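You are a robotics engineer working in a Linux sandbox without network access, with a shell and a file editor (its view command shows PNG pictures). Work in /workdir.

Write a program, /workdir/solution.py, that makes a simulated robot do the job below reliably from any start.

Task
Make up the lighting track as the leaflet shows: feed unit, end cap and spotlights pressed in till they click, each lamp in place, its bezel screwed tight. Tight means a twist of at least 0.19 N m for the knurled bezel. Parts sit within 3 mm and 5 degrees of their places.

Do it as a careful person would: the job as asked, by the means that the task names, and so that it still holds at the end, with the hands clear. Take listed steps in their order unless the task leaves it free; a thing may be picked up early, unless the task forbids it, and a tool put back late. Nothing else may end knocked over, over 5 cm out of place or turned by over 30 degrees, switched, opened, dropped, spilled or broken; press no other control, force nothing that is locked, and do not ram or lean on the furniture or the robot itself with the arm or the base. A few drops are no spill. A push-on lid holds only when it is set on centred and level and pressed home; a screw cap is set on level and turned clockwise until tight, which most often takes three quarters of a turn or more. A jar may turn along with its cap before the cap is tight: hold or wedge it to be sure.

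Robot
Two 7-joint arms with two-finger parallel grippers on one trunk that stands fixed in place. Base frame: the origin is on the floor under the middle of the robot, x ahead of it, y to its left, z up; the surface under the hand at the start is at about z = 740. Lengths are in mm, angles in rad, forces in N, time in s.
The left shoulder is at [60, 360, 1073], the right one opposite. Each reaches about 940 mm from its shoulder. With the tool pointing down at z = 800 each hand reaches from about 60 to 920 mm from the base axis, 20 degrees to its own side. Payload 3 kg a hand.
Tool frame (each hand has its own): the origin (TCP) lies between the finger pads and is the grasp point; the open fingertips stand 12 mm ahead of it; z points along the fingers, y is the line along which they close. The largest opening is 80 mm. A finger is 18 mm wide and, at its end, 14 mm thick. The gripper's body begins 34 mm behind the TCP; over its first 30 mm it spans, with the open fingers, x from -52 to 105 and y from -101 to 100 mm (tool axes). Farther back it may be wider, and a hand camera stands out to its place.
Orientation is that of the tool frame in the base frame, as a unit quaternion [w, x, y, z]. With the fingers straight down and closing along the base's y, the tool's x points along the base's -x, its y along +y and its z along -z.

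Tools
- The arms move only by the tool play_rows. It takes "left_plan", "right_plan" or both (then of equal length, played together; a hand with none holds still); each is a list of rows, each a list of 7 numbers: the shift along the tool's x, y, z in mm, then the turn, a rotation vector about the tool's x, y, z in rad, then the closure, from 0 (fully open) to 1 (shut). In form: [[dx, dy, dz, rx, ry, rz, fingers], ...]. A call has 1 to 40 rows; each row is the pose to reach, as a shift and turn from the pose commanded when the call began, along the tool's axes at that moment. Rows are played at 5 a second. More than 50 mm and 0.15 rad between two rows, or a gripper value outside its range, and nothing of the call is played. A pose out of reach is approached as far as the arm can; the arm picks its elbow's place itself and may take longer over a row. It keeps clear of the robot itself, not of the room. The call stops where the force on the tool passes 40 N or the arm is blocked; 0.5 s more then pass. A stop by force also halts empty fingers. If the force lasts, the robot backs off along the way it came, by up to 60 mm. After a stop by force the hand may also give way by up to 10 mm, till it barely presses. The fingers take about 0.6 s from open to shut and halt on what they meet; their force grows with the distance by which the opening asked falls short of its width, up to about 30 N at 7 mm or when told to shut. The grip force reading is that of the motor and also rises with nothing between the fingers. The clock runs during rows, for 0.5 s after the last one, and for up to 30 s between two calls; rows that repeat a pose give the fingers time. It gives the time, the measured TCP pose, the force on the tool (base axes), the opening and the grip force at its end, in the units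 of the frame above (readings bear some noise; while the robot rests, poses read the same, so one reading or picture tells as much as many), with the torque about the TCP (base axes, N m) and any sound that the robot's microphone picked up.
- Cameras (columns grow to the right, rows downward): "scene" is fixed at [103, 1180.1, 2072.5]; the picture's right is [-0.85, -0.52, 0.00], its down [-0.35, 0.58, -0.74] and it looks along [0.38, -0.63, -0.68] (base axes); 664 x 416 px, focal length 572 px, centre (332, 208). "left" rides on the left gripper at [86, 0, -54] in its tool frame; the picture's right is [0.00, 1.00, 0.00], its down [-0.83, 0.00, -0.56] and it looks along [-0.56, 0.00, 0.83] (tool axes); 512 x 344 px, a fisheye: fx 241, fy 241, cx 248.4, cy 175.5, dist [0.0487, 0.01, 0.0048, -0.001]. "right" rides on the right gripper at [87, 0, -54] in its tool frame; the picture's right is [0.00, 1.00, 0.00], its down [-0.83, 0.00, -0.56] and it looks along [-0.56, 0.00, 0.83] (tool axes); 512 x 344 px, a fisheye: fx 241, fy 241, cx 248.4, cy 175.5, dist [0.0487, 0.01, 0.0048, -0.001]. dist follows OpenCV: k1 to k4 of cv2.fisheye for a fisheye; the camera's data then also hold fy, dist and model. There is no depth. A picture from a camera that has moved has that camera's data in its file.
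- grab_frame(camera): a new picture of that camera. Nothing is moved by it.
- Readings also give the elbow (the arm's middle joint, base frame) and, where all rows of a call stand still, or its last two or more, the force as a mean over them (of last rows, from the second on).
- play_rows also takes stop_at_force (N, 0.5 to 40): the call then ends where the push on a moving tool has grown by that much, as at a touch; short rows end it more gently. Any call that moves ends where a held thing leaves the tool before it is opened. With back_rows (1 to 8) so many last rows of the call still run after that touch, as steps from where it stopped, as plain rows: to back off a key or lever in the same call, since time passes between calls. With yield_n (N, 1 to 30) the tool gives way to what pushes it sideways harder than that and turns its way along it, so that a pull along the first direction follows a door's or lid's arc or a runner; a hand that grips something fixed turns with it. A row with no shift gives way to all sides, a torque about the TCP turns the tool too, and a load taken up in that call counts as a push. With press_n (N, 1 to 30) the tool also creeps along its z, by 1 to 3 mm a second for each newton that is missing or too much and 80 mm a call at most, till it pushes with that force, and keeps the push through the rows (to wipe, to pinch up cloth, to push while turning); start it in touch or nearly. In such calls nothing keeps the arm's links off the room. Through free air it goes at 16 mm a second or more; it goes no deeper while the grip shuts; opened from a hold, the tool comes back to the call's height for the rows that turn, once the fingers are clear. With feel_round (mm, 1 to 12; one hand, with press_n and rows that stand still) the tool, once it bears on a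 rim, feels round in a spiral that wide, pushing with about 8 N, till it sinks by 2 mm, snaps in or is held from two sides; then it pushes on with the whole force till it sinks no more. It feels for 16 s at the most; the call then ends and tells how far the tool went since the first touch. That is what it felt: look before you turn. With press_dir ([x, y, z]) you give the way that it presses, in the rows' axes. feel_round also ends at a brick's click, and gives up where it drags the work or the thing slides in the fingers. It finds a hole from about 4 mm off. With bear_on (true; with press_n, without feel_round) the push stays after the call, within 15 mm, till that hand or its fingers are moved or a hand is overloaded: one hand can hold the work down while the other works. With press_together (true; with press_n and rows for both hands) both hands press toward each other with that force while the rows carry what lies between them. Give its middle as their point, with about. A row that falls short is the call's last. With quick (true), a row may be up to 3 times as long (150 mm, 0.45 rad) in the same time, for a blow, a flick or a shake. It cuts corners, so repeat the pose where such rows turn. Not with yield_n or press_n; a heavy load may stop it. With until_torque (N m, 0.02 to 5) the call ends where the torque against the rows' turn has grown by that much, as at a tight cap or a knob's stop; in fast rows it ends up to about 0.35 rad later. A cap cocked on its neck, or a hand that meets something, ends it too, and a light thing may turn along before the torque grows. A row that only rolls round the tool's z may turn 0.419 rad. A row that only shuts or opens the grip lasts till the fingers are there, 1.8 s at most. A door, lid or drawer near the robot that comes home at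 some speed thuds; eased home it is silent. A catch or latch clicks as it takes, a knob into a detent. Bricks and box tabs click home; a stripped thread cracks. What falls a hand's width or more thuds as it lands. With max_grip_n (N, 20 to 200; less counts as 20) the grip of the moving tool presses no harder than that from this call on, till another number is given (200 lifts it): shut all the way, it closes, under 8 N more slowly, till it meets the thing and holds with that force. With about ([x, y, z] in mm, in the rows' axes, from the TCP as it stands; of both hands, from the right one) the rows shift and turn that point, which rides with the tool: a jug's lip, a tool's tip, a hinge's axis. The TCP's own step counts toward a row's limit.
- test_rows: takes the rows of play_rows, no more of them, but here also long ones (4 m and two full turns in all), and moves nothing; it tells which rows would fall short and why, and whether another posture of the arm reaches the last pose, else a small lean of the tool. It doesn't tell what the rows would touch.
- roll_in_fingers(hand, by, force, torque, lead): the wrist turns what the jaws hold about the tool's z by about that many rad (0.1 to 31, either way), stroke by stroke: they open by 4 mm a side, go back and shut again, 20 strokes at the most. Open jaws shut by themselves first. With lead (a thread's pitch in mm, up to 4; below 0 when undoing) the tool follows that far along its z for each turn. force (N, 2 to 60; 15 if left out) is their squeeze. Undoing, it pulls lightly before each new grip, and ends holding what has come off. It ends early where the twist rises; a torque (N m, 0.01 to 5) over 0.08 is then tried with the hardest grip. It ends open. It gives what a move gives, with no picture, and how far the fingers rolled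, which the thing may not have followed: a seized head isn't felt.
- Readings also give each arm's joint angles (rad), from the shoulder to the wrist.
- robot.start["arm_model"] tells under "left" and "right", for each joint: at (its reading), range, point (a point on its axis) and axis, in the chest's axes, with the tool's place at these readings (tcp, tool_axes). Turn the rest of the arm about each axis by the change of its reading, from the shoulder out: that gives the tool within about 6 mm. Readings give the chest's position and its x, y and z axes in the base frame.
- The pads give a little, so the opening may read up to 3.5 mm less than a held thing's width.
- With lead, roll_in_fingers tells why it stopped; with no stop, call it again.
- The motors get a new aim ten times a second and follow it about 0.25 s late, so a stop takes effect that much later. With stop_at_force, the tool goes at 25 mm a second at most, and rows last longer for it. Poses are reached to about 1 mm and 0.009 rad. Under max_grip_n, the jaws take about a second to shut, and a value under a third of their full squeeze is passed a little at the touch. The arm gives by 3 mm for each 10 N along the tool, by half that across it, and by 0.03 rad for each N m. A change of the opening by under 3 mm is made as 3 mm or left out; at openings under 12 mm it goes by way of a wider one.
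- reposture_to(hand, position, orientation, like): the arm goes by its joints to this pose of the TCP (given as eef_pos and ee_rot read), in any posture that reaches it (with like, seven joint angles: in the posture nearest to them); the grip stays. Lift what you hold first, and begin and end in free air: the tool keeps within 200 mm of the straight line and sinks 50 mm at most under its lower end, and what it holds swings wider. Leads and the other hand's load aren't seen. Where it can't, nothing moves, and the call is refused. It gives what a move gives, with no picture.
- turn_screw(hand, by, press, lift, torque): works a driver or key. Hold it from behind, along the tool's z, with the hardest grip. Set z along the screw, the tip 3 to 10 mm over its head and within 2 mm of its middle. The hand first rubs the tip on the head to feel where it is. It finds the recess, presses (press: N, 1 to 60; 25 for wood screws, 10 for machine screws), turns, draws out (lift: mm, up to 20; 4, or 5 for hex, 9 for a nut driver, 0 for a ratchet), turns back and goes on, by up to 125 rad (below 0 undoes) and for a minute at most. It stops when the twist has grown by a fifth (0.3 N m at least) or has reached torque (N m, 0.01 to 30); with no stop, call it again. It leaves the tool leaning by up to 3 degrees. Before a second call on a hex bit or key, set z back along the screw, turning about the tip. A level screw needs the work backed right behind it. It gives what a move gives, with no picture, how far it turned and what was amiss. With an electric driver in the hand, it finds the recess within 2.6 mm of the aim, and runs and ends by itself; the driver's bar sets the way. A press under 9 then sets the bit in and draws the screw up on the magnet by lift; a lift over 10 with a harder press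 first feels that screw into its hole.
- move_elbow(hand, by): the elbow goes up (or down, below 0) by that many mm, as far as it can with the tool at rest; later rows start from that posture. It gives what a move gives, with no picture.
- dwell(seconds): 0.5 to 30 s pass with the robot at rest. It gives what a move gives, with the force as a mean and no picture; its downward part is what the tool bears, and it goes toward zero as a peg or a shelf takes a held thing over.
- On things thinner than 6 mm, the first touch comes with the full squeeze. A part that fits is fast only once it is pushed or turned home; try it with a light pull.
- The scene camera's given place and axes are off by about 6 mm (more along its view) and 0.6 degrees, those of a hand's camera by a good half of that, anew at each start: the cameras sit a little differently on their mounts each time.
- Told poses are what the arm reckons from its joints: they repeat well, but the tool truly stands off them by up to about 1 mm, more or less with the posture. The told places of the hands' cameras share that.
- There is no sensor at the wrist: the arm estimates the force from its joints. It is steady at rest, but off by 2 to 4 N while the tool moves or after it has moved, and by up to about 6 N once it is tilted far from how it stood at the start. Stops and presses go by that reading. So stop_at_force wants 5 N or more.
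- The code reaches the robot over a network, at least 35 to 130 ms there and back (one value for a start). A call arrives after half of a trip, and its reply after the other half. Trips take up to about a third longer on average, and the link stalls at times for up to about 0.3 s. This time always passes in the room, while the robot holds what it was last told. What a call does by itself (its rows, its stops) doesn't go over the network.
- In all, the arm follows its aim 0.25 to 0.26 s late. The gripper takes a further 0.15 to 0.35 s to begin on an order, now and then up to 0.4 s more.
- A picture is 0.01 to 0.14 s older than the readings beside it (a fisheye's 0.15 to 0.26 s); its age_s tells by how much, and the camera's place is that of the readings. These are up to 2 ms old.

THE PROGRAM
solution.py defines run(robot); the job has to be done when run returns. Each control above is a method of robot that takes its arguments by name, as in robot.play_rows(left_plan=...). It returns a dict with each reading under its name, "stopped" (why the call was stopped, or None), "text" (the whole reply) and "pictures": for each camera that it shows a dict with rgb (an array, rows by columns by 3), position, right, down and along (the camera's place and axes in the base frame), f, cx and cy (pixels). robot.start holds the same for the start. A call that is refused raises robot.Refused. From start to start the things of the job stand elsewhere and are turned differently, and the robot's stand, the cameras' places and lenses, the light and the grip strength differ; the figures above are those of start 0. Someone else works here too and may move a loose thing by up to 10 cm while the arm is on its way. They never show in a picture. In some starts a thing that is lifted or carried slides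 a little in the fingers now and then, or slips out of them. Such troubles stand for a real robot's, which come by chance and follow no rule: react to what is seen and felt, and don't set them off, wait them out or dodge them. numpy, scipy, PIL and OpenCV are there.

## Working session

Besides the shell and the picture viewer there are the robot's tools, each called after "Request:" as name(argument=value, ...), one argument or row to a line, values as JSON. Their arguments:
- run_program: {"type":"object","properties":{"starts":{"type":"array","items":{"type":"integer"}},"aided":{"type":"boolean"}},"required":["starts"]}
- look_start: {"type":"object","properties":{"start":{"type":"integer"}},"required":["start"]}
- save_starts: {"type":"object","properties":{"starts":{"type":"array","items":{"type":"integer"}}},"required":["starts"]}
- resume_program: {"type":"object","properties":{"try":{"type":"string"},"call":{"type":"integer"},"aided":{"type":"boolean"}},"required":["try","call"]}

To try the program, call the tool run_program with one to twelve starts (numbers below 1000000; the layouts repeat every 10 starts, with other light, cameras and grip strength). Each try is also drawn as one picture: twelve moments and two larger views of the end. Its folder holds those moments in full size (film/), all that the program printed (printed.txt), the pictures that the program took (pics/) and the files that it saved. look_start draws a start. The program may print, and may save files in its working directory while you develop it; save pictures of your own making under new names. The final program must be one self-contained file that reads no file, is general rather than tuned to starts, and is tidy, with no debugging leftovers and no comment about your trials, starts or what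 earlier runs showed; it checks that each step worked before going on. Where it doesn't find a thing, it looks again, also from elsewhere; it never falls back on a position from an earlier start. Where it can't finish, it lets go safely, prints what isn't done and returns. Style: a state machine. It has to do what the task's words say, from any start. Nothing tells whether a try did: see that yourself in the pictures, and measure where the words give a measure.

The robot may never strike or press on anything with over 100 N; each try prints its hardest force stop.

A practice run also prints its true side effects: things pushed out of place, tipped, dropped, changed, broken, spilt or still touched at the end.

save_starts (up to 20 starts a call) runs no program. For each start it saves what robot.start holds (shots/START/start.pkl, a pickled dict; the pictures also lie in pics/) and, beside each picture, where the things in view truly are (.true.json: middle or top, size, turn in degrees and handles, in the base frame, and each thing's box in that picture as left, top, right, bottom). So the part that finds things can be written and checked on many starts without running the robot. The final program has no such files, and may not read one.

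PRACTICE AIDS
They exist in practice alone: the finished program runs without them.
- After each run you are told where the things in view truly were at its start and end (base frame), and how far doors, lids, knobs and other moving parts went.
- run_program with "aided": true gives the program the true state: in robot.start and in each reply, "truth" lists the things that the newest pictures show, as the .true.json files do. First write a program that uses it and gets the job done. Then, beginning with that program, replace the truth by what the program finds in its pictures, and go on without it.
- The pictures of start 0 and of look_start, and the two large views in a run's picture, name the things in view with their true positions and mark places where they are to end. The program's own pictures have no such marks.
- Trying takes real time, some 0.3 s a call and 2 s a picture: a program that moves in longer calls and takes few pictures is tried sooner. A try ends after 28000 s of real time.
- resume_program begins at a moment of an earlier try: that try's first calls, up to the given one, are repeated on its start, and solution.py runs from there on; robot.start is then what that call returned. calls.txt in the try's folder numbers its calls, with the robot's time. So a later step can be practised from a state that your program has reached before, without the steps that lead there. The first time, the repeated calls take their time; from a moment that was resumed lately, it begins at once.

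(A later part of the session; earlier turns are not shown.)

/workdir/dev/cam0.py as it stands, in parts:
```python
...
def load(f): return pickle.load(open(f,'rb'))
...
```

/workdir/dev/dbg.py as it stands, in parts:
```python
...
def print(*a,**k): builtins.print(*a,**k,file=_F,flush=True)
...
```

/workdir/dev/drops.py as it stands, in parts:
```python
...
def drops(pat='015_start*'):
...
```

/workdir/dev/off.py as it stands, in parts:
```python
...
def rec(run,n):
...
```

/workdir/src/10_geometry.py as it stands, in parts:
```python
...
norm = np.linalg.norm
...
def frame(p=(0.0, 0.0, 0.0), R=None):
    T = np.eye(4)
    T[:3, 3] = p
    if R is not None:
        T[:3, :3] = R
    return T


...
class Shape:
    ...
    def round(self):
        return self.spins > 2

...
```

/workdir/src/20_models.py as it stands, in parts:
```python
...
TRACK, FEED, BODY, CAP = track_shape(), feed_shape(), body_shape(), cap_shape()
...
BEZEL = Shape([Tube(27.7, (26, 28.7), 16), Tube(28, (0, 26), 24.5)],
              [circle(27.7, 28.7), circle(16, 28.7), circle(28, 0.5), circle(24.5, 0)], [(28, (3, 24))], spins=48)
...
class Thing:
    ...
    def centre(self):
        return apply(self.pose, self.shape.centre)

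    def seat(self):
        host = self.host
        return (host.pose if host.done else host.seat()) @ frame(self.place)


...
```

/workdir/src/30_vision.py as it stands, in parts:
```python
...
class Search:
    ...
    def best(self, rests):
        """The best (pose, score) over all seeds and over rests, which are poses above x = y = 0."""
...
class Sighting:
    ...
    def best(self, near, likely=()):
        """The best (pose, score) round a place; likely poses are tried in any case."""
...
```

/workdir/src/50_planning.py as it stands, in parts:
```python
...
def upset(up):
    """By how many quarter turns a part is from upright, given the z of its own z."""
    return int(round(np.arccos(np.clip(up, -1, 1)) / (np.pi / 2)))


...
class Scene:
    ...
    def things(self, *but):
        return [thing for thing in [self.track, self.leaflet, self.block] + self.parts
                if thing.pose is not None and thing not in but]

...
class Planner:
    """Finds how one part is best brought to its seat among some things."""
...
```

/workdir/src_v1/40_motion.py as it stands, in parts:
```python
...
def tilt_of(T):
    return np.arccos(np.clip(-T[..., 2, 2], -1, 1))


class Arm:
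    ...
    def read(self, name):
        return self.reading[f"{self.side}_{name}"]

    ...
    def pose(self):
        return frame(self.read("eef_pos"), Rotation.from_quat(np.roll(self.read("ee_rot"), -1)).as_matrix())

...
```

```bash
cd /workdir; cat src/60_job.py; cat dev/dbg.py dev/build.py
```

```text
# ---------------------------------------------------------------------------- the job

LOOKOUTS = ((600, 130), (680, 450))     # x and distance to the arm's own side of the places to look from
SEEN = 0.56                             # the least score at which a part counts as found
MOST_SETBACKS = 10                      # for one part
PRESS_FORCE = 30.0
TIGHT = 0.45                            # N m: what is asked for, plus the noise of the reading
# How far over its seat a part can first touch something.
ENTRY = {FEED: TONGUE, BODY: TONGUE, CAP: TONGUE, LAMP: CUP_RIM - CUP_FLOOR, BEZEL: CUP_FLOOR + 32 - BEZEL_TIGHT}


class State(Enum):
    SURVEY = auto()
    CHOOSE = auto()
    SEARCH = auto()
    APPROACH = auto()
    GRIP = auto()
    CARRY = auto()
    SET_DOWN = auto()
    INSERT = auto()
    PRESS = auto()
    SCREW = auto()
    CHECK = auto()
    RECOVER = auto()
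    INSPECT = auto()
    FINISH = auto()


class Job:
    """The state machine.  Each state is a method that returns the next state or raises a Setback."""

    def __init__(self, robot):
        self.arms = [Arm(robot, "left"), Arm(robot, "right")]
        self.scene = Scene()
        self.arm = self.arms[0]         # the arm at work
        self.part = self.plan = None
        self.hold = None                # the part's pose in the tool frame while it is held
        self.last_seen = None
        self.looks = self.tries = 0

    def run(self):
        state = State.SURVEY
        while state is not State.FINISH:
            try:
                state = getattr(self, state.name.lower())()
            except Setback as setback:
                print(f"{(self.part or self.scene.track).name}: {setback}")
                (self.part or self.scene.track).setbacks += 1
                state = State.RECOVER
        self.finish()

    # -- helpers

    def go(self, arm, target):
        """Bring an arm to a pose, with the other one out of its way."""
        for other in self.arms:
            if other is not arm:
                self.park(other)
        self.arm, arm.parked = arm, False
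        arm.follow(self.scene.path(arm, target, None if self.hold is None else self.part, self.hold))

    def park(self, arm):
        if not arm.parked:
            arm.follow(self.scene.path(arm, arm.home))
            arm.parked = True

    def look_from(self, arm, tool):
        self.go(arm, tool)
        return arm.look()

    def nearest_arm(self, point):
        return min(self.arms, key=lambda arm: norm(arm.shoulder - point))

    def lookouts(self, arm):
        return [frame((x, y * np.sign(arm.shoulder[1]), 1060), DOWN) for x, y in LOOKOUTS]

    def calibrate(self, arm):
        """Learn from the track, seen from several sides, how the camera sits on the hand."""
        track = self.scene.track
        along = np.clip(apply(inv(track.pose), arm.shoulder)[0], -100, 130)
        target = apply(track.pose, (along, 0, TRACK_TOP))
        tools = [arm.aimed(target, 240, roll, lean) for roll, lean in ((0, -0.3), (1.2, 0), (0, 0.3), (-1.2, 0))]
        views = [self.look_from(arm, tool) for tool in tools if tool is not None]
        slack = (5, 5, 3, 0.004, 0.004, 0.02, 4, 4, 4, 0.012, 0.012, 0.012)
        fits = [fit_edges(views, TRACK, track.pose @ frame((0, across, 0)), slack, self.scene.things(track), (9, 6, 4, 3, 2, 2))
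                for across in (-5, 0, 5)]
        pose, support, error = max(fits, key=lambda fit: fit[1])
        if len(views) < 3 or support < 0.7:
            return False
        track.pose, arm.mount_error = pose, arm.mount_error @ error
        return True

    def find(self, part, views):
        """Look for a part all over some pictures."""
        pose, score = max((Search(view, part, self.scene.things(part)).best(upright_rests(part.shape)) for view in views),
                          key=lambda fit: fit[1])
        if score >= SEEN:
            part.pose = pose
        return score >= SEEN

    def find_again(self, part, view):
        """Look for a part where it was, then all over the picture."""
        pose, score = Search(view, part, self.scene.things(part)).judge(part.pose)
        if score >= SEEN + 0.08:
            part.pose = pose
            return True
        return self.find(part, [view])

    def held_pose(self, view):
        """The pose of the part in the fingers, as a picture shows it."""
        part, tool = self.part, view.tool
        slack = (2.5, 0.7, 2.5, 0.01, 0.04, 0 if part.shape.round else 0.05)
        pose, support, _ = fit_edges([view], part.shape, tool @ self.hold, slack, (), (6, 4, 3, 2, 2), tool[:3, :3], tool[:3, 3])
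        if support < 0.45:
            raise Setback("it doesn't sit in the fingers as it did")
        self.hold = inv(tool) @ pose
        return pose

    def holding(self):
        return self.hold is not None and abs(self.arm.opening - self.plan.width) < 6

    def tool_for(self, goal):
        """The tool pose that puts the held part at a goal, with the least turn of the hand."""
        now = self.arm.pose @ self.hold
        if self.part.shape.round:
            turned = goal[:3, :3].T @ now[:3, :3]
            goal = spun(goal, np.arctan2(turned[1, 0] - turned[0, 1], turned[0, 0] + turned[1, 1]))
        elif self.part.shape is not CAP and goal[:3, 0] @ now[:3, 0] < 0:
            goal = spun(goal, np.pi)
        return goal @ inv(self.hold)

    def let_go(self):
        self.part.pose, self.hold = self.arm.pose @ self.hold, None
        self.arm.set_opening(self.plan.width + PLAY)

    def withdraw(self):
        self.arm.move(lifted(self.arm.pose, HOVER), 20.0)

    # -- states

    def survey(self):
        """Find the track, the leaflet and the parts, and calibrate the cameras."""
        scene, track = self.scene, self.scene.track
        views = [self.look_from(arm, tool) for arm in self.arms[::-1] for tool in self.lookouts(arm)]
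        pose, support = max(map(find_track, views[::2]), key=lambda fit: fit[1])
        if support < 0.75:
            raise Setback("it can't be seen")
        track.pose = pose
        behind = apply(pose, (0, 280, 130))
        arm = self.nearest_arm(behind)
        front = self.look_from(arm, arm.aimed(behind, 420, 0, 0.6))
        pose, score = find_leaflet([front] + views[::2])
        scene.leaflet.pose = pose if score > 0.3 else None
        for part in sorted(scene.parts, key=lambda part: -part.shape.radius):
            self.find(part, views)
        standing = [part.pose for part in scene.parts if part.shape in (FEED, BODY) and part.pose is not None]
        if standing:
            corners = np.array([apply(inv(standing[0]), pose[:3, 3]) for pose in standing])
            middle = apply(standing[0], (corners.min(0) + corners.max(0)) / 2)
            scene.block.pose = frame((*middle[:2], TABLE), standing[0][:3, :3])
        if not any([self.calibrate(each) for each in sorted(self.arms, key=lambda each: each is arm)]):
            raise Setback("the cameras can't be calibrated on it")
        return State.CHOOSE

    def choose(self):
        """Pick the next part of the leaflet's present step, and plan its way."""
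        scene = self.scene
        open_parts = [part for part in scene.parts if not part.done and part.setbacks < MOST_SETBACKS]
        ready = [part for part in open_parts if part.needs.done]
        if not ready:
            return State.INSPECT
        ready = [part for part in ready if part.step == ready[0].step]
        needed = ready if ready[0].shape is not BODY else open_parts
        for self.part in needed:
            if self.part.pose is None:
                return State.SEARCH
        for self.part in needed[len(ready):]:
            if self.part.reachable_at is None or norm(self.part.reachable_at - self.part.centre()) > 10:
                self.plan = early_plan(scene, self.arms, self.part)
                if self.plan:
                    return State.APPROACH
                self.part.reachable_at = self.part.centre()
        plans = [(Planner(scene, self.arms, part, scene.things(part)).best(), part) for part in ready]
        self.plan, self.part = min(plans, key=lambda pair: pair[0].cost if pair[0] else np.inf)
        if self.plan is None:
            self.last_seen, self.part.pose = self.part.centre(), None
            raise Setback("no grasp is in reach and clear")
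        return State.APPROACH

    def search(self):
        """Look for a part: first round the place where it last was, then over the whole table."""
        part, looks = self.part, []
        if self.last_seen is not None:
            target = np.r_[self.last_seen[:2], TABLE + 20]
            arm = self.nearest_arm(target)
            looks += [(arm, arm.aimed(target, 340, roll, -0.2)) for roll in (0, 1.3, -1.3)]
        looks += [(arm, tool) for arm in self.arms for tool in self.lookouts(arm)]
        self.last_seen = None
        for arm, tool in looks:
            if tool is not None and self.find(part, [self.look_from(arm, tool)]):
                return State.CHOOSE
        part.setbacks += 2
        raise Setback("it can't be found")

    def approach(self):
        """Hover over the part and look again, for things may have been moved."""
        part, plan, scene = self.part, self.plan, self.scene
        plan.arm.set_opening(plan.width + PLAY, move=False)
        view = self.look_from(plan.arm, lifted(part.pose @ plan.grip, HOVER))
        before = part.pose
        if not self.find_again(part, view):
            self.last_seen, part.pose = part.centre(), None
            raise Setback("it isn't where it was")
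        for other in scene.parts:
            if other is not part and not other.done and other.pose is not None \
                    and norm(other.centre() - part.centre()) < 200 and view.shows(other.centre()[None], [part])[0]:
                self.find_again(other, view)
        pick = part.pose @ plan.grip
        if (norm(part.pose[:3, 3] - before[:3, 3]) < 15 and angle_between(part.pose, before) < 0.1
                and np.isfinite(plan.arm.strain(pick))
                and hand_gap(plan.arm, pick, plan.width + PLAY, scene.things(part), [scene.block]) > 2):
            self.looks = 0
            return State.GRIP
        self.looks += 1
        if self.looks % 4 == 0:
            raise Setback("its place doesn't settle")
        return State.CHOOSE

    def grip(self):
        part, plan, arm = self.part, self.plan, self.arm
        pick = part.pose @ plan.grip
        above = lifted(pick, highest(part.shape, part.pose) - lowest(fingers(0), pick) + 8)
        arm.move(above, 25.0)
        self.last_seen = part.centre()
        if arm.lower(pick, 8.0, 4.0) > 2.5:
            part.bad_grips.append(pick)
            raise Setback("the fingers met something")
        arm.set_opening(0)
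        if abs(arm.opening - plan.width) > 5:
            raise Setback(f"the fingers closed to {arm.opening:.0f} mm instead of {plan.width:.0f} mm")
        self.hold = inv(arm.pose) @ part.pose
        self.hold[1, 3] -= apply(self.hold, plan.grip[:3, 3])[1]
        self.origin, part.pose, self.tries = part.pose, None, 0
        return State.CARRY

    def carry(self):
        plan = self.plan
        height = ENTRY[self.part.shape] + 20 if plan.final else 45
        self.go(plan.arm, lifted(plan.goal @ plan.grip, height))
        if not self.holding():
            raise Setback("it has slipped out of the fingers")
        return State.INSERT if plan.final else State.SET_DOWN

    def set_down(self):
        arm = self.arm
        self.held_pose(arm.look())
        if arm.lower(lifted(self.tool_for(self.plan.goal), -3)) > 9:
            raise Setback("its stop isn't free")
        self.let_go()
        self.part.pose = self.plan.goal @ inv(self.plan.goal) @ self.part.pose
        self.part.pose = frame((*self.part.pose[:2, 3], self.plan.goal[2, 3]), self.plan.goal[:3, :3])
        self.withdraw()
        return State.CHOOSE

    def insert(self):
        """See the part and its seat in one picture, line them up and go down till it touches."""
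        part, arm, host = self.part, self.arm, self.part.host
        view = arm.look()
        held = replace(part, pose=self.held_pose(view))
        slack = (1.2, 1.2, 0.6, 0.002, 0.002, 0.003 if host.shape is TRACK else 0.02)
        pose, support, _ = fit_edges([view], host.shape, host.pose, slack, self.scene.things(host) + [held], (4, 3, 2, 2))
        self.seat = (pose if support > 0.5 else host.pose) @ frame(part.place)
        target = self.tool_for(self.seat)
        above = lifted(target, ENTRY[part.shape] + 5)
        arm.settle(above, apply(self.hold, (0, 0, part.shape.bounds.low[2])))
        arm.sounds.clear()
        if part.shape is LAMP:
            short = max(0, apply(host.pose, (0, 0, CUP_RIM))[2] + 2 - lowest(fingers(0), target))
            if arm.lower(lifted(target, short)) > 3:
                raise Setback("it doesn't go into the cup")
            self.let_go()
            return State.CHECK
        height = arm.lower(lifted(target, -3)) - 3
        if not self.holding():
            raise Setback("it has slipped out of the fingers")
        if height > (14 if part.shape is BEZEL else 4):
            raise Setback(f"it is stuck {height:.0f} mm over its seat")
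        return State.SCREW if part.shape is BEZEL else State.PRESS

    def press(self):
        """Press the part in till it clicks."""
        arm = self.arm
        for force in (26.0, 32.0):
            if not arm.sounds:
                arm.push(-22, force)
        if not arm.sounds:
            raise Setback("it doesn't click")
        self.let_go()
        return State.CHECK

    def screw(self):
        """Start the bezel on its thread, then turn it till it is tight."""
        arm, part = self.arm, self.part
        start = arm.pose
        arm.play([spun(start, 0.1 * k) for k in range(1, 13)], press_n=6)
        height = (arm.pose @ self.hold)[2, 3] - self.seat[2, 3]
        if height > THREAD_TRAVEL + 2.5:
            raise Setback("it doesn't take on the thread")
        self.let_go()
        arm.settle(frame(apply(self.seat, (0, 0, 18 + THREAD_TRAVEL)), attitude(arm.bearing(arm.pose) + arm.roll(arm.pose))))
        for _ in range(3):
            if arm.command("roll_in_fingers", hand=arm.side, by=16.0, force=30.0, torque=TIGHT, lead=THREAD_PITCH):
                break
        arm.set_opening(self.plan.width + PLAY)
        return State.CHECK

    def check(self):
        """Draw back and see that the part sits on its seat."""
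        part = self.part
        self.withdraw()
        view = self.arm.look()
        pose, support, _ = fit_edges([view], part.shape, self.tool_for_seat(), (1.5, 1.5, 1.5, 0.01, 0.01, 0 if part.shape.round else 0.02),
                                     self.scene.things(part), (5, 3, 2, 2))
        part.pose, part.done = pose, True
        return State.CHOOSE

    def tool_for_seat(self):
        return self.seat

    def recover(self):
        """Get clear after a setback, and go on from what is left."""
        arm, part = self.arm, self.part
        if part is None:
            return State.SURVEY if self.scene.track.setbacks < 3 else State.FINISH
        if part.setbacks > MOST_SETBACKS + 3:
            return State.FINISH
        if self.holding():
            self.tries += 1
            if self.tries == 3:
                self.plan = replace(self.plan, goal=self.origin, final=False)
            return State.CARRY if self.tries < 6 else State.FINISH
        if self.hold is not None:
            self.last_seen, self.hold = arm.pose[:3, 3], None
        if arm.closure > 0.9:
            arm.set_opening(self.plan.width + PLAY)
        if arm.pose[2, 3] < 950:
            self.withdraw()
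        return State.CHOOSE

    def inspect(self):
        return State.FINISH

    def finish(self):
        if self.hold is not None:
            self.let_go()
        for arm in self.arms:
            self.park(arm)
        left = [part.name for part in self.scene.parts if not part.done]
        print("Not done: " + ", ".join(left) if left else "The track is made up.")


def run(robot):
    Job(robot).run()
import pickle, time as _time, traceback, os, builtins
_START=int((__import__('re').findall(r'start(\d+)',os.getcwd()) or [-1])[-1]); _F=open('log.txt','w')
def print(*a,**k): builtins.print(*a,**k,file=_F,flush=True)
np.set_printoptions(precision=1,suppress=True,linewidth=200)
_KIND={'track feed unit':FEED,'track end cap':CAP,'spotlight body':BODY,'lamp module':LAMP,'knurled bezel':BEZEL}
_LOG={'views':[],'job':None,'truth':None,'state':'','n':0}
class _Spy:
    def __init__(s,r): s._r=r; s.start=r.start; s.Refused=r.Refused
    def __getattr__(s,name):
        f=getattr(s._r,name)
        def g(**k):
            r=f(**k); _LOG['n']+=1
            if name=='grab_frame': _LOG['truth']=r.get('truth'); _LOG['pic']=r['pictures'][k['camera']]
            else:
                h=k.get('hand') or ('left' if 'left_plan' in k else 'right')
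                extra=[x[:160] for x in r['text'].split('\n') if not x.startswith(('stops so far','clock','left_','right_','chest','left j','right j'))]
                _LOG.setdefault('calls',[]).append((_LOG['n'],_LOG['state'],name,k,{a:b for a,b in r.items() if a.startswith(h) or a in('clock','stopped','heard')}))
                opt={a:b for a,b in k.items() if 'plan' not in a and a not in('press_dir','hand')}
                if extra or opt: print(f"    #{_LOG['n']} {h[0]} {name[:4]} {list(opt.values())} z{r[h+'_eef_pos'][2]} F{r[h+'_wrist_force']} Mz{r[h+'_moment'][2]} w{r[h+'_gripper_width']} g{r[h+'_grasp_force']}",*extra,sep=' | ')
            return r
        return g
def _err(shape,T):
    L=[t for t in (_LOG['truth'] or []) if _KIND.get(t['name']) is shape]
    if not L or T is None: return ''
    c=apply(T,shape.centre); t=min(L,key=lambda t:norm(c-t['centre'])); k=1 if shape is CAP else 2
    return f"err{c-t['centre']}"+('' if shape.round else f" yaw{np.degrees(wrap(k*(np.arctan2(T[1,0],T[0,0])-np.radians(t['yaw'])))/k):.1f}")+f" tilt{np.degrees(np.arccos(min(1,T[2,2]))):.1f}/{t['tilt']}"
_look=Arm.look
def _look2(a):
    v=_look(a); j=_LOG['job']; v.n=len(_LOG['views'])
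    rec=dict(_LOG['pic']); rec.update(side=a.side,tool=a.pose,opening=a.opening,mount=a.mount_error,truth=_LOG['truth'],state=_LOG['state'],call=_LOG['n'],part=j.part and j.part.name,hold=j.hold,
        poses={t.name:(t.pose,t.done) for t in j.scene.things()})
    _LOG['views'].append(1); rec['rgb']=cv2.imencode('.png',rec['rgb'])[1]; pickle.dump(rec,open(f'v{v.n:03d}.pkl','wb')); return v
Arm.look=_look2
_fit=fit_edges
def fit_edges(views,shape,T,*a,**k):
    r=_fit(views,shape,T,*a,**k)
    import sys; who=sys._getframe(1).f_code.co_name
    if who in('held_pose','insert','check','calibrate','screw','inspect','seated_pose') and views:
        d=r[0][:3,3]-T[:3,3]
        print(f"    fit {who} v{views[0].n} q{r[1]:.2f} d{d} rot{np.degrees(turn_vector(r[0][:3,:3]@T[:3,:3].T))} "+(_err(shape,r[0]) if shape is not TRACK else f"at{r[0][:3,3]}")+(f" mount{r[2][:3,3]}{np.degrees(turn_vector(r[2][:3,:3]))}" if who=='calibrate' else ''))
    return r
_judge=Search.judge
def _judge2(s,T,*a):
    r=_judge(s,T,*a)
    import sys; f=sys._getframe(1)
    if f.f_code.co_name=='find_again' and (f.f_locals['part'] is _LOG['job'].part or r[1]<.64): print(f"    judge {f.f_locals['part'].name} v{s.view.n} q{r[1]:.2f} d{r[0][:3,3]-T[:3,3]} {_err(s.shape,r[0])}")
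    return r
Search.judge=_judge2
_find=Job.find
def _find2(j,part,views):
    r=_find(j,part,views)
    if _LOG['state']!='survey' or not r: print(f"    find {part.name} v{views[0].n} {r} {part.pose[:3,3] if r else ''} {_err(part.shape,part.pose) if r else ''}")
    return r
Job.find=_find2
def _wrap(name):
    f=getattr(Job,name)
    def g(j):
        _LOG['state']=name; P=j.plan
        if name=='approach':
            A=j.part.pose@P.grip; print(f"APPROACH {j.part.name} #{_LOG['n']} t{j.arm.reading['clock']} {P.arm.side} {'seat' if P.final else P.goal[:2,3]} at{j.part.pose[:3,3]} c{P.cost:.2f} z{P.grip[2,3]:.0f} w{P.width} tilt{tilt_of(A):.2f} roll{P.arm.roll(A):.1f}")
        elif name not in('choose',): print(f"  {name} #{_LOG['n']}")
        r=f(j)
        if name=='grip': print(f"    width {j.arm.opening} force {j.arm.read('grasp_force')} hold{j.hold[:3,3]}")
        return r
    setattr(Job,name,g)
for _s in State: _wrap(_s.name.lower())
def run(robot):
    t0=_time.time(); j=Job(_Spy(robot)); _LOG['job']=j; 
    try: j.run()
    except Exception: print(traceback.format_exc()); raise
    finally: builtins.print(os.getcwd(),'undone',[p.name for p in j.scene.parts if not p.done],'setbacks',{p.name:p.setbacks for p in j.scene.parts if p.setbacks}); pickle.dump(_LOG['calls'],open('calls.pkl','wb'))
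    print('real',round(_time.time()-t0),'cpu',round(_time.process_time()),'pictures',len(_LOG['views']))
import sys,glob
# build.py [extra files...]  -> solution.py
core=''.join(open(f).read().rstrip('\n')+'\n\n\n' for f in sorted(glob.glob('/workdir/src/[1-9]*.py'))).rstrip('\n')+'\n'
open('/workdir/solution.py','w').write(core+''.join('\n\n'+open(f).read() for f in sys.argv[1:]))
```

```bash
cd /workdir; for f in off.py drops.py t8.py t14.py t6.py exp7.py log.py; do echo "--- $f"; cat dev/$f; done; ls runs | tail -50
```

```text
--- off.py
import sys,glob,json,pickle,time,os
for f in sorted(glob.glob('/workdir/src/[1-8]*.py')): exec(compile(open(f).read(),f,'exec'))
sys.path.insert(0,'/workdir/dev'); from mont import mont
np.set_printoptions(precision=2,suppress=True,linewidth=170)
class FakeArm:
    def __init__(s,h): s.side=h; s.mount_error=np.eye(4)
def mkview(p,h,read,arm=None):
    a=arm or FakeArm(h); q=read[h+'_ee_rot']; a.pose=frame(read[h+'_eef_pos'],Rotation.from_quat([*q[1:],q[0]]).as_matrix()); a.opening=read[h+'_gripper_width']
    return View(p,a)
def loadv(f,h,arm=None):
    p=pickle.load(open(f,'rb')); return mkview(p,h,p['read'],arm)
def draw(view,items,sc=2):
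    im=cv2.resize(np.clip(view.rgb[...,::-1],0,255).astype(np.uint8),None,fx=sc,fy=sc,interpolation=cv2.INTER_CUBIC)
    for shape,T in items:
        px=view.edges_of(shape,T,())[1] if shape.lines else view.project(apply(T,shape.skin))
        for q in px: cv2.circle(im,tuple(int(a) for a in np.round(q*sc+(sc-1)/2)),1,(0,255,0),-1)
    return np.ascontiguousarray(im[::-1,::-1])
KIND={'track feed unit':FEED,'track end cap':CAP,'spotlight body':BODY,'lamp module':LAMP,'knurled bezel':BEZEL}
def yawof(T): return np.degrees(np.arctan2(T[1,0],T[0,0]))
def rec(run,n):
    "recorded view -> (view, record, things)"
    r=pickle.load(open(f'/workdir/runs/{run}/v{n:03d}.pkl','rb')); r['rgb']=cv2.imdecode(r['rgb'],1)
    a=FakeArm(r['side']); a.pose=r['tool']; a.opening=r['opening']; a.mount_error=r['mount']
    S=Scene()
    for t in [S.track,S.leaflet,S.block]+S.parts:
        if t.name in r['poses']: t.pose,t.done=r['poses'][t.name]
    r['P']=next((p for p in S.parts if p.name==r['part']),None)
    return View(r,a),r,S
def crop(view,im,point,w,h,sc):
    c=view.project(np.array(point,float))*sc; c=np.array(im.shape[1::-1])-c
    return cv2.getRectSubPix(im,(w,h),tuple(map(float,c)))
--- drops.py
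exec(open('/workdir/dev/off.py').read())
import re
def drops(pat='015_start*'):
    out=[]
    for f in sorted(glob.glob(f'/workdir/runs/{pat}/log.txt')):
        run=f.split('/')[-2]
        for l in open(f):
            m=re.match(r'DROP (\w+ \w+) from \[(.*?)\] to \[(.*?)\] tilt (\d+) yaw (\S+) .*views (\d+)',l)
            if not m: continue
            n=int(m[6]); ns=[n,n+1]
            while os.path.exists(p:=f'/workdir/runs/{run}/v{ns[-1]+1:03d}.pkl') and pickle.load(open(p,'rb'))['state']=='drop2': ns.append(ns[-1]+1)
            out.append(dict(run=run,name=m[1],at=np.array(m[2].split(),float),c=np.array(m[3].split(),float),tilt=int(m[4]),yaw=float(m[5]),ns=ns))
    return [d for d in out if d['c'][2]>700]
--- t8.py
exec(open('/workdir/dev/off.py').read())
class Rb: pass
COL={}
def scene_of(s):
    D=f'/workdir/runs/012_start{s}/'; rb=Rb(); rb.start=pickle.load(open(f'/workdir/shots/{s}/start.pkl','rb'))
    arms=[Arm(rb,h) for h in('left','right')]
    f=f'/workdir/dev/scene{s}.pkl'; S=Scene()
    if not os.path.exists(f):
        V=[loadv(D+n+'.pkl',h) for n,h in(('l0','left'),('r0','right'),('l2','left'))]; V1=loadv(D+'l1.pkl','left')
        truth={(t['name'],tuple(t['centre'])):t for n in('l0','r0','l2') for t in pickle.load(open(D+n+'.pkl','rb'))['truth']}.values()
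        T,q=find_track(V[0]); S.track.pose=frame((725,round(T[1,3]/50)*50,740),turn(z=-np.pi/2)); S.leaflet.pose=find_leaflet([V1,V[0]])[0]
        for p in sorted(S.parts,key=lambda p:(-p.shape.radius,p.colour!='gold')):
            p.pose,sc=max((Search(v,p,S.things()).best(upright_rests(p.shape)) for v in V),key=lambda f:f[1])
            t=min((t for t in truth if KIND.get(t['name']) is p.shape),key=lambda t:norm(p.centre()[:2]-t['centre'][:2]))
            R=turn(z=np.radians(t['yaw'])); p.pose=frame((*(np.array(t['centre'])-R@p.shape.centre)[:2],upright_rests(p.shape)[0][2,3]),R)
        st=[p for p in S.parts if p.shape in(BODY,FEED)]
        S.block.pose=frame((*np.mean([p.pose[:2,3] for p in st],0),TABLE),st[0].pose[:3,:3])
        pickle.dump({t.name:t.pose for t in S.things()},open(f,'wb'))
    d=pickle.load(open(f,'rb'))
    for t in [S.track,S.leaflet,S.block]+S.parts: t.pose=d[t.name]
    return arms,S
def desc(S,p,P):
    if P is None: return 'NONE'
    a=P.arm; A=p.pose@P.grip; B=P.goal@P.grip
    return f"{a.side[0]} {'' if P.final else 'relay'+str(P.goal[:2,3].round())} c{P.cost:.2f} z{P.grip[2,3]:.0f} w{P.width:.0f} tilt{tilt_of(A):.2f} roll{a.roll(A):.1f}/{a.roll(B):.1f} gap{hand_gap(a,A,P.width+PLAY,S.things(p),[S.block]):.0f}/{hand_gap(a,B,P.width+PLAY,S.things(p),[S.block,p.host,p.needs]):.0f}"
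if __name__=='__main__':
  for s in map(int,sys.argv[1:]):
    arms,S=scene_of(s); print('==',s)
    for step in range(1,6):
        todo=[p for p in S.parts if p.step==step]
        if step==3:
            for p in S.parts:
                if p.step>3:
                    t0=time.time(); P=early_plan(S,arms,p)
                    if P: print('EARLY',p.name,desc(S,p,P),f'[{time.time()-t0:.1f}]'); p.pose=P.goal
        todo.sort(key=lambda p:norm(p.pose[:2,3]-arms[0].shoulder[:2]))
        for p in todo:
            t0=time.time(); P=Planner(S,arms,p,S.things(p)).best(); out=''; c=P.cost-1.5*(not P.final) if P else 9
            if P and not P.final:
                out=desc(S,p,P)+' -> '; p.pose=P.goal; P=Planner(S,arms,p,S.things(p)).best()
            if c>.8 or time.time()-t0>3: print(f'{p.name:16}',out+desc(S,p,P),f'[{time.time()-t0:.1f}]',flush=True)
            p.pose=p.seat(); p.done=True
--- t14.py
exec(open('/workdir/dev/drops.py').read())
rng=np.random.default_rng(0); res=[]
for pat in sys.argv[2:]:
  known={}
  for d in drops('015_start'+pat):
    L=[rec(d['run'],n) for n in d['ns'][2:]]; views=[l[0] for l in L]; S=L[0][2]; P=L[0][1]['P']
    for p in S.parts:
        if p.name in known: p.pose=known[p.name]
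    t=min((t for t in L[-1][1]['truth'] if KIND.get(t['name']) is P.shape),key=lambda t:norm(d['c']-t['centre'])); c=np.array(t['centre'])
    t0=time.time(); G=Sighting(views,P,S.things(P)); near=np.r_[c[:2]+rng.normal(0,12,2),765]
    b=G.blob(near); T,q=G.best(near,[P.seat()] if not P.shape.round else []); known[P.name]=T
    e=apply(T,P.shape.centre)-c; tilt=np.degrees(np.arccos(np.clip(T[2,2],-1,1)))
    k=1 if P.shape is CAP else 2; dy=0 if P.shape.round else np.degrees(wrap(k*np.radians(yawof(T)-t['yaw']))/k)
    bad=norm(e)>4 or abs(tilt-t['tilt'])>5 or abs(dy)>6
    print(d['run'][-2:],d['ns'][2],f"{d['name']:16s} q{q:.2f} blob{norm(b-c):.0f} e{np.round(e,1)} tilt{tilt:.0f}/{t['tilt']} yaw{dy:.0f} {time.time()-t0:.0f}s",'BAD' if bad else '',flush=True)
    res.append((d,T,q))
pickle.dump(res,open(sys.argv[1],'wb'))
--- t6.py
exec(open('/workdir/dev/off.py').read())
ims=[]
for s in map(int,sys.argv[1:]):
    D=f'/workdir/runs/012_start{s}/'; arms={h:FakeArm(h) for h in('left','right')}
    V=[loadv(D+n+'.pkl',h,arms[h]) for n,h in(('l0','left'),('r0','right'),('l2','left'))]; V1=loadv(D+'l1.pkl','left',arms['left'])
    truth={(t['name'],tuple(t['centre'])):t for n in('l0','r0','l2') for t in pickle.load(open(D+n+'.pkl','rb'))['truth']}.values()
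    t0=time.time(); T,q=find_track(V[0]); t1=time.time(); L,ql=find_leaflet([V1,V[0]]); t2=time.time()
    known=[Thing('track',TRACK,'grey',pose=T),Thing('leaf',SHEET,'white',pose=L)]
    out=f'{s}: track {T[:3,3]} {yawof(T):.1f} q{q:.2f} |'
    for p in sorted(leaflet_steps(),key=lambda p:(-p.shape.radius,p.colour!='gold')):
        P,sc=max((Search(v,p,known).best(upright_rests(p.shape)) for v in V),key=lambda f:f[1])
        if P is None: out+=f' {p.name}: NONE'; continue
        p.pose=P; known.append(p); t=min((t for t in truth if KIND.get(t['name']) is p.shape),key=lambda t:norm(p.centre()[:2]-t['centre'][:2]))
        e=norm(p.centre()[:2]-t['centre'][:2]); dy=np.degrees(wrap(np.radians(yawof(P)-t['yaw'])*(1 if p.shape is CAP else 2)))/(1 if p.shape is CAP else 2)
        out+=f" {''.join(w[:2] for w in p.name.split())} {sc:.2f} {e:.0f}"+('' if p.shape.round else f'/{dy:.0f}')
    print(out,f'[{t1-t0:.1f} {t2-t1:.1f} {time.time()-t2:.1f}]',flush=True)
    ims.append(draw(V[2],[(k.shape,k.pose) for k in known[2:]],2)[150:550,250:770])
mont(ims,'/workdir/v/a.png',3,1)
--- exp7.py
_run=run
def _exp(j,robot):
    j.survey(); arm=j.arms[0]; S=j.scene
    print('cwd',os.getcwd())
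    def rows(poses):
        return [np.r_[s[:3,3],turn_vector(s[:3,:3]),0].tolist() for s in inv(arm.pose)@np.array(poses)]
    for name,poses in (('ok',[frame((600,300,900),DOWN),frame((600,300,800),attitude(0.5,(0.8,0)))]),
                       ('far',[frame((600,300,900),DOWN),frame((1000,300,800),DOWN),frame((600,300,900),DOWN)]),
                       ('roll',[frame((600,300,900),attitude(a)) for a in (0,1,2,3,2,1,0)]),
                       ('roll-',[frame((600,300,900),attitude(a)) for a in (0,-1,-2,-3,-3.5,-4,-3)])):
        t=_time.time(); r=robot.test_rows(left_plan=rows(poses)); print(name,round(_time.time()-t,2),{k:v for k,v in r.items()})
    for w in (80,35,10):
        arm.set_opening(w,move=False); j.go(arm,frame((540,300,790),DOWN)); arm.lower(frame((540,300,745),DOWN),6,1.0); print('table touch',w,arm.opening,arm.pose[2,3],arm.read('wrist_force')); j.withdraw()
    part=S.parts[0]; j.part=part; j.plan=Planner(S,j.arms,part,S.things(part)).best(); j.approach(); j.approach()
    arm.set_opening(35,move=False)
    for az in np.radians(np.arange(0,180,7.5)):
        T=min((part.pose@frame((0,0,44),turn(z=az+f)@DOWN) for f in (0,np.pi)),key=lambda T:abs(arm.roll(T)))
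        if hand_gap(arm,T,35,S.things(part),[S.block])<3: continue
        j.go(arm,lifted(T,90)); arm.move(lifted(T,20)); h=arm.lower(lifted(T,-4),6,1.0); out=[f'touch {44-4+h:.1f}']
        for z in (0,2,4,7,10):
            arm.set_opening(35); arm.settle(lifted(T,z)); arm.set_opening(0); out.append(f'z{arm.pose[2,3]-part.pose[2,3]:.1f}:{arm.opening}')
        print('az',round(np.degrees(az),1),*out); arm.set_opening(35); arm.move(lifted(T,90))
    j.go(arm,arm.home)
_rng=np.random.default_rng(_START if _START>=0 else None)
def _record(j):
    part,arm=j.part,j.arm; j.hold=None; at=arm.pose[:3,3]; _LOG['state']='drop0'
    arm.set_opening(80); arm.play([arm.pose]*10); first=arm.look().n
    _LOG['state']='drop1'; arm.move(lifted(arm.pose,max(40,1010-arm.pose[2,3]))); arm.look()
    def truth():
        L=[t for t in _LOG['truth'] if _KIND.get(t['name']) is part.shape]
        return [t for t in L if all(o.pose is None or norm(o.centre()-t['centre'])>16 for o in j.scene.parts if o is not part and o.shape is part.shape)]
    L=truth()
    if not L:
        j.park(arm); _LOG['truth']=arm.robot._r.grab_frame(camera='scene')['truth']; L=truth()
    part.done=True
    if not L: print('DROP',part.name,'from',at,'LOST'); return State.CHOOSE
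    t=min(L,key=lambda t:norm(np.array(t['centre'])[:2]-at[:2])); c=np.array(t['centre'])
    print('DROP',part.name,'from',at,'to',c,'tilt',t['tilt'],'yaw',t['yaw'],'foot',t['foot_top_z'],'views',first)
    part.pose=frame(c-part.shape.centre); _LOG['state']='drop2'
    if c[2]>700:
        arm=j.nearest_arm(c)
        for roll,lean in ((0,-0.45),(1.5,0),(-1.5,0),(0,0.25)):
            T=arm.aimed(c,230,roll,lean)
            if T is not None:
                try: j.look_from(arm,T)
                except Setback as e: print('   no view',e)
    return State.CHOOSE
_carry=Job.carry
def _carry2(j):
    plan=j.plan
    if _MODE==2 and not j.part.shape.round or (_MODE==2 and j.part.shape.round and not all(p.done for p in j.scene.parts if p.shape is BODY)):
        try: return _carry(j)
        except Setback:
            if j.holding(): raise
            print('NATURAL'); return _record(j)
    poses=j.scene.path(plan.arm,lifted(plan.goal@plan.grip,ENTRY[j.part.shape]+20 if plan.final else 45),j.part,j.hold)
    n=int(_rng.integers(min(4,len(poses)),len(poses)+1))
    try: plan.arm.follow(poses[:n])
    except Setback: print('NATURAL')
    return _record(j)
def run(robot):
    global _MODE
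    _MODE=1 if _rng.random()<0.6 else 2
    if abs(robot.start['left_eef_pos'][0]-_EXP[0])<0.15 and abs(robot.start['left_eef_pos'][1]-_EXP[1])<0.15:
        j=Job(_Spy(robot)); _LOG['job']=j; return _exp(j,robot)
    if _MODE==1:
        Thing.seat=lambda s:(s.host.pose if s.host.host is None else s.host.seat())@frame(s.place)
        globals()['early_plan']=lambda *a:None
    print('mode',_MODE); Job.carry=_carry2; _run(robot)
_EXP=[550.2, 155.1, 1082.1]
--- log.py
import sys,re
for l in open(sys.argv[1]):
    l=re.sub(r' \| stops so far: [^|\n]*','',l.rstrip())
    if re.search(r'play \[\] [^|]*$',l): continue
    l=re.sub(r'stopped in row (\d+) \(\w+ hand\): the force on the tool changed by.*',r'TOUCH \1',l)
    print(l[:190])
002_start1
003_start0
004_start0
005_start2
006_start1
007_start1
008_start1
009_start1
010_start1
012_start10
012_start11
012_start12
012_start13
012_start14
012_start15
012_start16
012_start17
012_start18
012_start19
013_start22
014_start20
014_start26
014_start27
014_start28
015_start30
015_start31
015_start32
015_start33
015_start34
015_start35
015_start36
015_start37
015_start38
015_start39
015_start40
015_start41
```

```bash
cd /workdir; export OMP_NUM_THREADS=1 OPENBLAS_NUM_THREADS=1; (timeout 550 python3 dev/t8.py 10 11 12 13 14 > /tmp/a.txt 2>&1 &) ; timeout 550 python3 dev/t8.py 15 16 17 18 19 > /tmp/b.txt 2>&1; sleep 5; cat /tmp/a.txt /tmp/b.txt
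```

```text
== 10
feed unit        l  c2.31 z46 w18 tilt0.08 roll0.5/0.6 gap4/30 [6.4]
EARLY gold bezel l relay[560. 140.] c5.16 z26 w56 tilt0.71 roll-3.1/0.0 gap23/24 [6.1]
gold spotlight   l  c1.15 z81 w52 tilt0.24 roll0.4/0.9 gap16/14 [0.6]
black spotlight  l  c1.44 z81 w52 tilt0.39 roll-0.5/-0.2 gap30/13 [1.3]
== 11
feed unit        l  c2.67 z46 w18 tilt0.00 roll0.7/0.6 gap3/30 [5.6]
end cap          l  c2.17 z16 w31 tilt0.39 roll-3.1/-2.6 gap27/18 [0.3]
== 12
feed unit        l  c2.28 z46 w18 tilt0.08 roll-0.1/0.6 gap4/30 [2.2]
== 13
feed unit        l  c2.11 z46 w18 tilt0.08 roll0.9/0.5 gap5/30 [2.5]
gold bezel       r relay[640. -80.] c2.80 z28 w56 tilt0.31 roll-0.1/-0.1 gap13/30 -> l  c0.01 z18 w56 tilt0.00 roll-0.0/0.1 gap30/16 [3.4]
== 14
feed unit        l  c2.15 z46 w18 tilt0.08 roll-0.1/0.6 gap4/30 [3.6]
== 15
feed unit        l  c2.35 z46 w18 tilt0.08 roll0.0/0.6 gap4/25 [6.0]
== 16
feed unit        l  c3.58 z46 w18 tilt0.08 roll-0.5/0.3 gap5/4 [25.2]
EARLY gold bezel l relay[540. 240.] c3.43 z23 w56 tilt0.39 roll0.0/-0.0 gap24/24 [8.4]
== 17
feed unit        l  c2.06 z46 w18 tilt0.08 roll0.2/0.6 gap5/30 [2.3]
end cap          l  c1.25 z16 w31 tilt0.24 roll0.2/0.5 gap17/23 [0.1]
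gold spotlight   l  c1.17 z81 w52 tilt0.31 roll0.1/0.9 gap18/15 [0.2]
black spotlight  l  c2.92 z89 w52 tilt0.63 roll-0.6/0.1 gap30/9 [3.3]
== 18
feed unit        l  c2.37 z46 w18 tilt0.08 roll0.1/0.6 gap4/30 [2.6]
black bezel      r relay[560. 140.] c4.41 z26 w56 tilt0.55 roll3.2/1.2 gap30/30 -> l  c0.05 z18 w56 tilt0.00 roll0.0/-0.4 gap30/19 [2.5]
== 19
feed unit        l  c2.07 z46 w18 tilt0.08 roll1.1/0.6 gap5/30 [3.3]
```

```bash
cd /workdir; ls -la /tmp/*.pkl; cat > dev/t16.py <<'E'
exec(open('/workdir/dev/drops.py').read())
class Rb: pass
def desc(S,p,P):
    if P is None: return 'NONE'
    a=P.arm; A=p.pose@P.grip; B=P.goal@P.grip
    return f"{a.side[0]} {'' if P.final else 'relay'+str(P.goal[:2,3].round())+'u'+str(upset(P.goal[2,2]))} c{P.cost:.2f} w{P.width:.0f} tilt{tilt_of(A):.2f}/{tilt_of(B):.2f}"
res=pickle.load(open(sys.argv[1],'rb')); only=sys.argv[2:]
for d,T,q in res:
    if only and f"{d['run'][-2:]}:{d['ns'][2]}" not in only: continue
    s=int(d['run'][-2:]); rb=Rb(); rb.start=pickle.load(open(f'/workdir/shots/{s%40}/start.pkl','rb')); arms=[Arm(rb,h) for h in('left','right')]
    v,r,S=rec(d['run'],d['ns'][2]); P=r['P']
    # other dropped things: use found poses
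    for d2,T2,q2 in res:
        if d2['run']==d['run'] and d2['ns'][2]<d['ns'][2]:
            o=next(p for p in S.parts if p.name==d2['name']); o.pose=T2
    for p in S.parts:
        if p.done and norm(p.pose[:3,3]-(p.host.pose@frame(p.place))[:3,3])>5 : p.done=False
    P.done=False; P.pose=T
    # hosts in place
    if P.shape.round:
        for p in S.parts:
            if p.shape is BODY: p.pose=p.seat(); p.done=True
        if P.shape is BEZEL: P.needs.pose=P.needs.seat(); P.needs.done=True
    out=''; t0=time.time(); c=P.centre()
    for leg in range(4):
        pl=Planner(S,arms,P,S.things(P)).best(); out+=' > '+desc(S,P,pl)
        if pl is None or pl.final: break
        P.pose=pl.goal
    print(f"{d['run'][-2:]}:{d['ns'][2]}",f"{d['name']:15s} {np.round(c)} tilt{np.degrees(np.arccos(np.clip(T[2,2],-1,1))):.0f}",out,f'[{time.time()-t0:.0f}]',flush=True)
E
export OMP_NUM_THREADS=1 OPENBLAS_NUM_THREADS=1; (timeout 560 python3 dev/t16.py /tmp/ra.pkl > /tmp/a.txt 2>&1 &) ; timeout 560 python3 dev/t16.py /tmp/rb.pkl > /tmp/b.txt 2>&1; cat /tmp/a.txt /tmp/b.txt
```

```text
-rw-r--r-- 1 agent agent 17824 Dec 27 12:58 /tmp/ra.pkl
-rw-r--r-- 1 agent agent 15706 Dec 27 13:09 /tmp/rb.pkl
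32:16 feed unit       [815. 299. 759.] tilt89  > l relay[544. 340.]u1 c5.62 w73 tilt0.02/0.00 > l  c3.42 w73 tilt0.78/0.79 [12]
32:23 end cap         [729. -33. 792.] tilt2  > r  c0.16 w31 tilt0.04/0.00 [1]
32:30 white spotlight [806. 283. 780.] tilt111  > NONE [1]
32:37 gold spotlight  [791. 241. 793.] tilt45  > l  c1.67 w52 tilt0.03/0.79 [0]
32:44 black spotlight [851. 461. 823.] tilt0  > l  c0.36 w52 tilt0.09/0.08 [0]
32:51 orange lamp     [637.   8. 758.] tilt0  > l  c0.04 w38 tilt0.01/0.00 [1]
32:58 green lamp      [719.  15. 794.] tilt0  > NONE [37]
32:65 pink lamp       [ 623. -148.  758.] tilt1  > l  c0.04 w38 tilt0.03/0.00 [0]
32:72 black bezel     [ 728. -134.  756.] tilt0  > r relay[560.  20.]u0 c1.63 w56 tilt0.00/0.00 > l  c0.02 w56 tilt0.00/0.00 [2]
32:79 white bezel     [560. 153. 756.] tilt0  > l  c0.02 w56 tilt0.01/0.00 [0]
32:86 gold bezel      [497. -62. 756.] tilt1  > l  c0.02 w56 tilt0.01/0.00 [0]
33:16 feed unit       [721. 538. 779.] tilt90  > NONE [12]
33:23 end cap         [832.  80. 753.] tilt178  > l relay[583.  98.]u2 c14.68 w35 tilt0.25/0.24 > r relay[544.  61.]u1 c10.66 w31 tilt0.55/1.02 > l  c3.11 w31 tilt0.86/0.71 [276]
33:30 white spotlight [814. 220. 766.] tilt89  > l relay[482. 242.]u1 c5.18 w52 tilt0.27/0.20 > l  c2.97 w52 tilt0.79/0.79 [11]
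33:37 gold spotlight  [725. 135. 821.] tilt1  > l  c0.03 w52 tilt0.01/0.00 [0]
33:44 black spotlight [647. 806. 765.] tilt90  > l  c3.19 w52 tilt0.56/1.02 [5]
33:51 orange lamp     [649. -13. 759.] tilt1  > l  c0.03 w38 tilt0.01/0.00 [0]
33:58 green lamp      [722.  19. 756.] tilt1  > l  c0.19 w38 tilt0.01/0.00 [1]
33:65 pink lamp       [519.  61. 759.] tilt91  > l relay[540.  80.]u0 c5.79 w38 tilt0.49/1.10 > l  c0.01 w38 tilt0.00/0.00 [29]
33:72 black bezel     [ 767. -194.  757.] tilt0  > r relay[ 640. -120.]u0 c1.53 w56 tilt0.01/0.00 > l  c0.02 w56 tilt0.00/0.00 [1]
33:79 white bezel     [724.  14. 761.] tilt1  > l  c0.24 w56 tilt0.01/0.00 [2]
33:86 gold bezel      [584. 228. 755.] tilt0  > l  c0.02 w56 tilt0.00/0.00 [0]
34:16 feed unit       [740. 425. 794.] tilt1  > l  c1.11 w18 tilt0.01/0.00 [3]
34:23 end cap         [727. -38. 779.] tilt22  > r  c0.77 w31 tilt0.16/0.24 [0]
34:30 white spotlight [789. 531. 805.] tilt0  > l  c0.12 w52 tilt0.01/0.00 [0]
34:37 gold spotlight  [870. 243. 765.] tilt91  > l relay[482. 142.]u1 c6.12 w52 tilt0.27/0.45 > l  c2.97 w52 tilt0.79/0.79 [10]
34:44 black spotlight [865. 490. 805.] tilt1  > l  c0.61 w52 tilt0.17/0.16 [0]
34:51 orange lamp     [538. 154. 758.] tilt90  > l relay[560. 160.]u0 c5.76 w38 tilt0.47/1.10 > l  c0.01 w38 tilt0.00/0.00 [42]
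34:58 green lamp      [ 713. -128.  755.] tilt1  > r  c0.06 w38 tilt0.02/0.00 [0]
34:67 pink lamp       [ 614. -243.  755.] tilt0  > r relay[ 580. -180.]u0 c1.58 w38 tilt0.01/0.00 > l  c0.01 w38 tilt0.00/0.00 [1]
34:74 black bezel     [ 728. -210.  753.] tilt0  > r relay[560. -20.]u0 c1.58 w56 tilt0.00/0.00 > l  c0.01 w56 tilt0.00/0.00 [2]
34:81 white bezel     [572. -34. 754.] tilt1  > l  c0.02 w56 tilt0.01/0.00 [0]
34:88 gold bezel      [ 795. -102.  753.] tilt0  > r  c0.25 w56 tilt0.01/0.00 [0]
35:16 feed unit       [773. 373. 929.] tilt161  > l relay[524. 300.]u1 c7.80 w73 tilt0.85/0.39 > l  c3.48 w73 tilt0.79/0.79 [11]
35:23 end cap         [807. 103. 758.] tilt89  > l relay[556.  21.]u1 c7.62 w31 tilt0.10/0.08 > r relay[520. -16.]u0 c5.42 w31 tilt0.55/1.02 > r  c0.13 w31 tilt0.00/0.00 [20]
35:30 white spotlight [726. 127. 840.] tilt169  > l relay[482. 142.]u1 c7.74 w52 tilt1.04/0.49 > l  c2.96 w52 tilt0.79/0.79 [44]
36:19 end cap         [675.  57. 753.] tilt178  > l relay[498. 197.]u2 c12.75 w35 tilt0.04/0.00 > l relay[517. 217.]u1 c10.55 w31 tilt0.55/1.02 > r  c3.25 w31 tilt0.86/0.71 [255]
36:26 black spotlight [583. 433. 765.] tilt90  > l  c3.44 w52 tilt0.55/1.02 [5]
36:33 gold spotlight  [562. 313. 765.] tilt90  > l  c3.22 w52 tilt0.78/0.79 [5]
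36:40 white spotlight [726. 325. 821.] tilt1  > l  c0.03 w52 tilt0.01/0.00 [0]
36:47 pink lamp       [739.  79. 759.] tilt90  > l relay[574. 232.]u1 c7.53 w38 tilt0.05/0.00 > l relay[560. 240.]u0 c5.72 w38 tilt0.55/1.02 > l  c0.01 w38 tilt0.00/0.00 [257]
36:54 green lamp      [736. 222. 792.] tilt2  > NONE [24]
```

```bash
cd /workdir; grep -h -E "fit (held_pose|check|insert)" runs/01[345]_*/log.txt | awk '{print $2}' | sort | uniq -c; for f in runs/014_start27/log.txt; do python3 dev/log.py $f | cut -c1-170 | head -120; done; cat dev/t9.py
```

```text
     15 check
     26 held_pose
     21 insert
exec(open('/workdir/dev/off.py').read())
ims=[]
for n in map(int,sys.argv[2:]):
    v,r,S=rec(sys.argv[1],n); p=r['P']; tool=v.tool
    T,q,_=fit_edges([v],p.shape,tool@r['hold'],(2.5,.7,2.5,.01,.04,0 if p.shape.round else .05),(),(6,4,3,2,2),tool[:3,:3],tool[:3,3])
    ims.append(crop(v,draw(v,[(p.shape,T)],2),apply(T,p.shape.centre),500,440,2))
mont(ims,'/workdir/v/a.png',3,1)Traceback (most recent call last):
  File "/workdir/dev/log.py", line 2, in <module>
    for l in open(sys.argv[1]):
             ~~~~^^^^^^^^^^^^^
FileNotFoundError: [Errno 2] No such file or directory: 'runs/014_start27/log.txt'
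```

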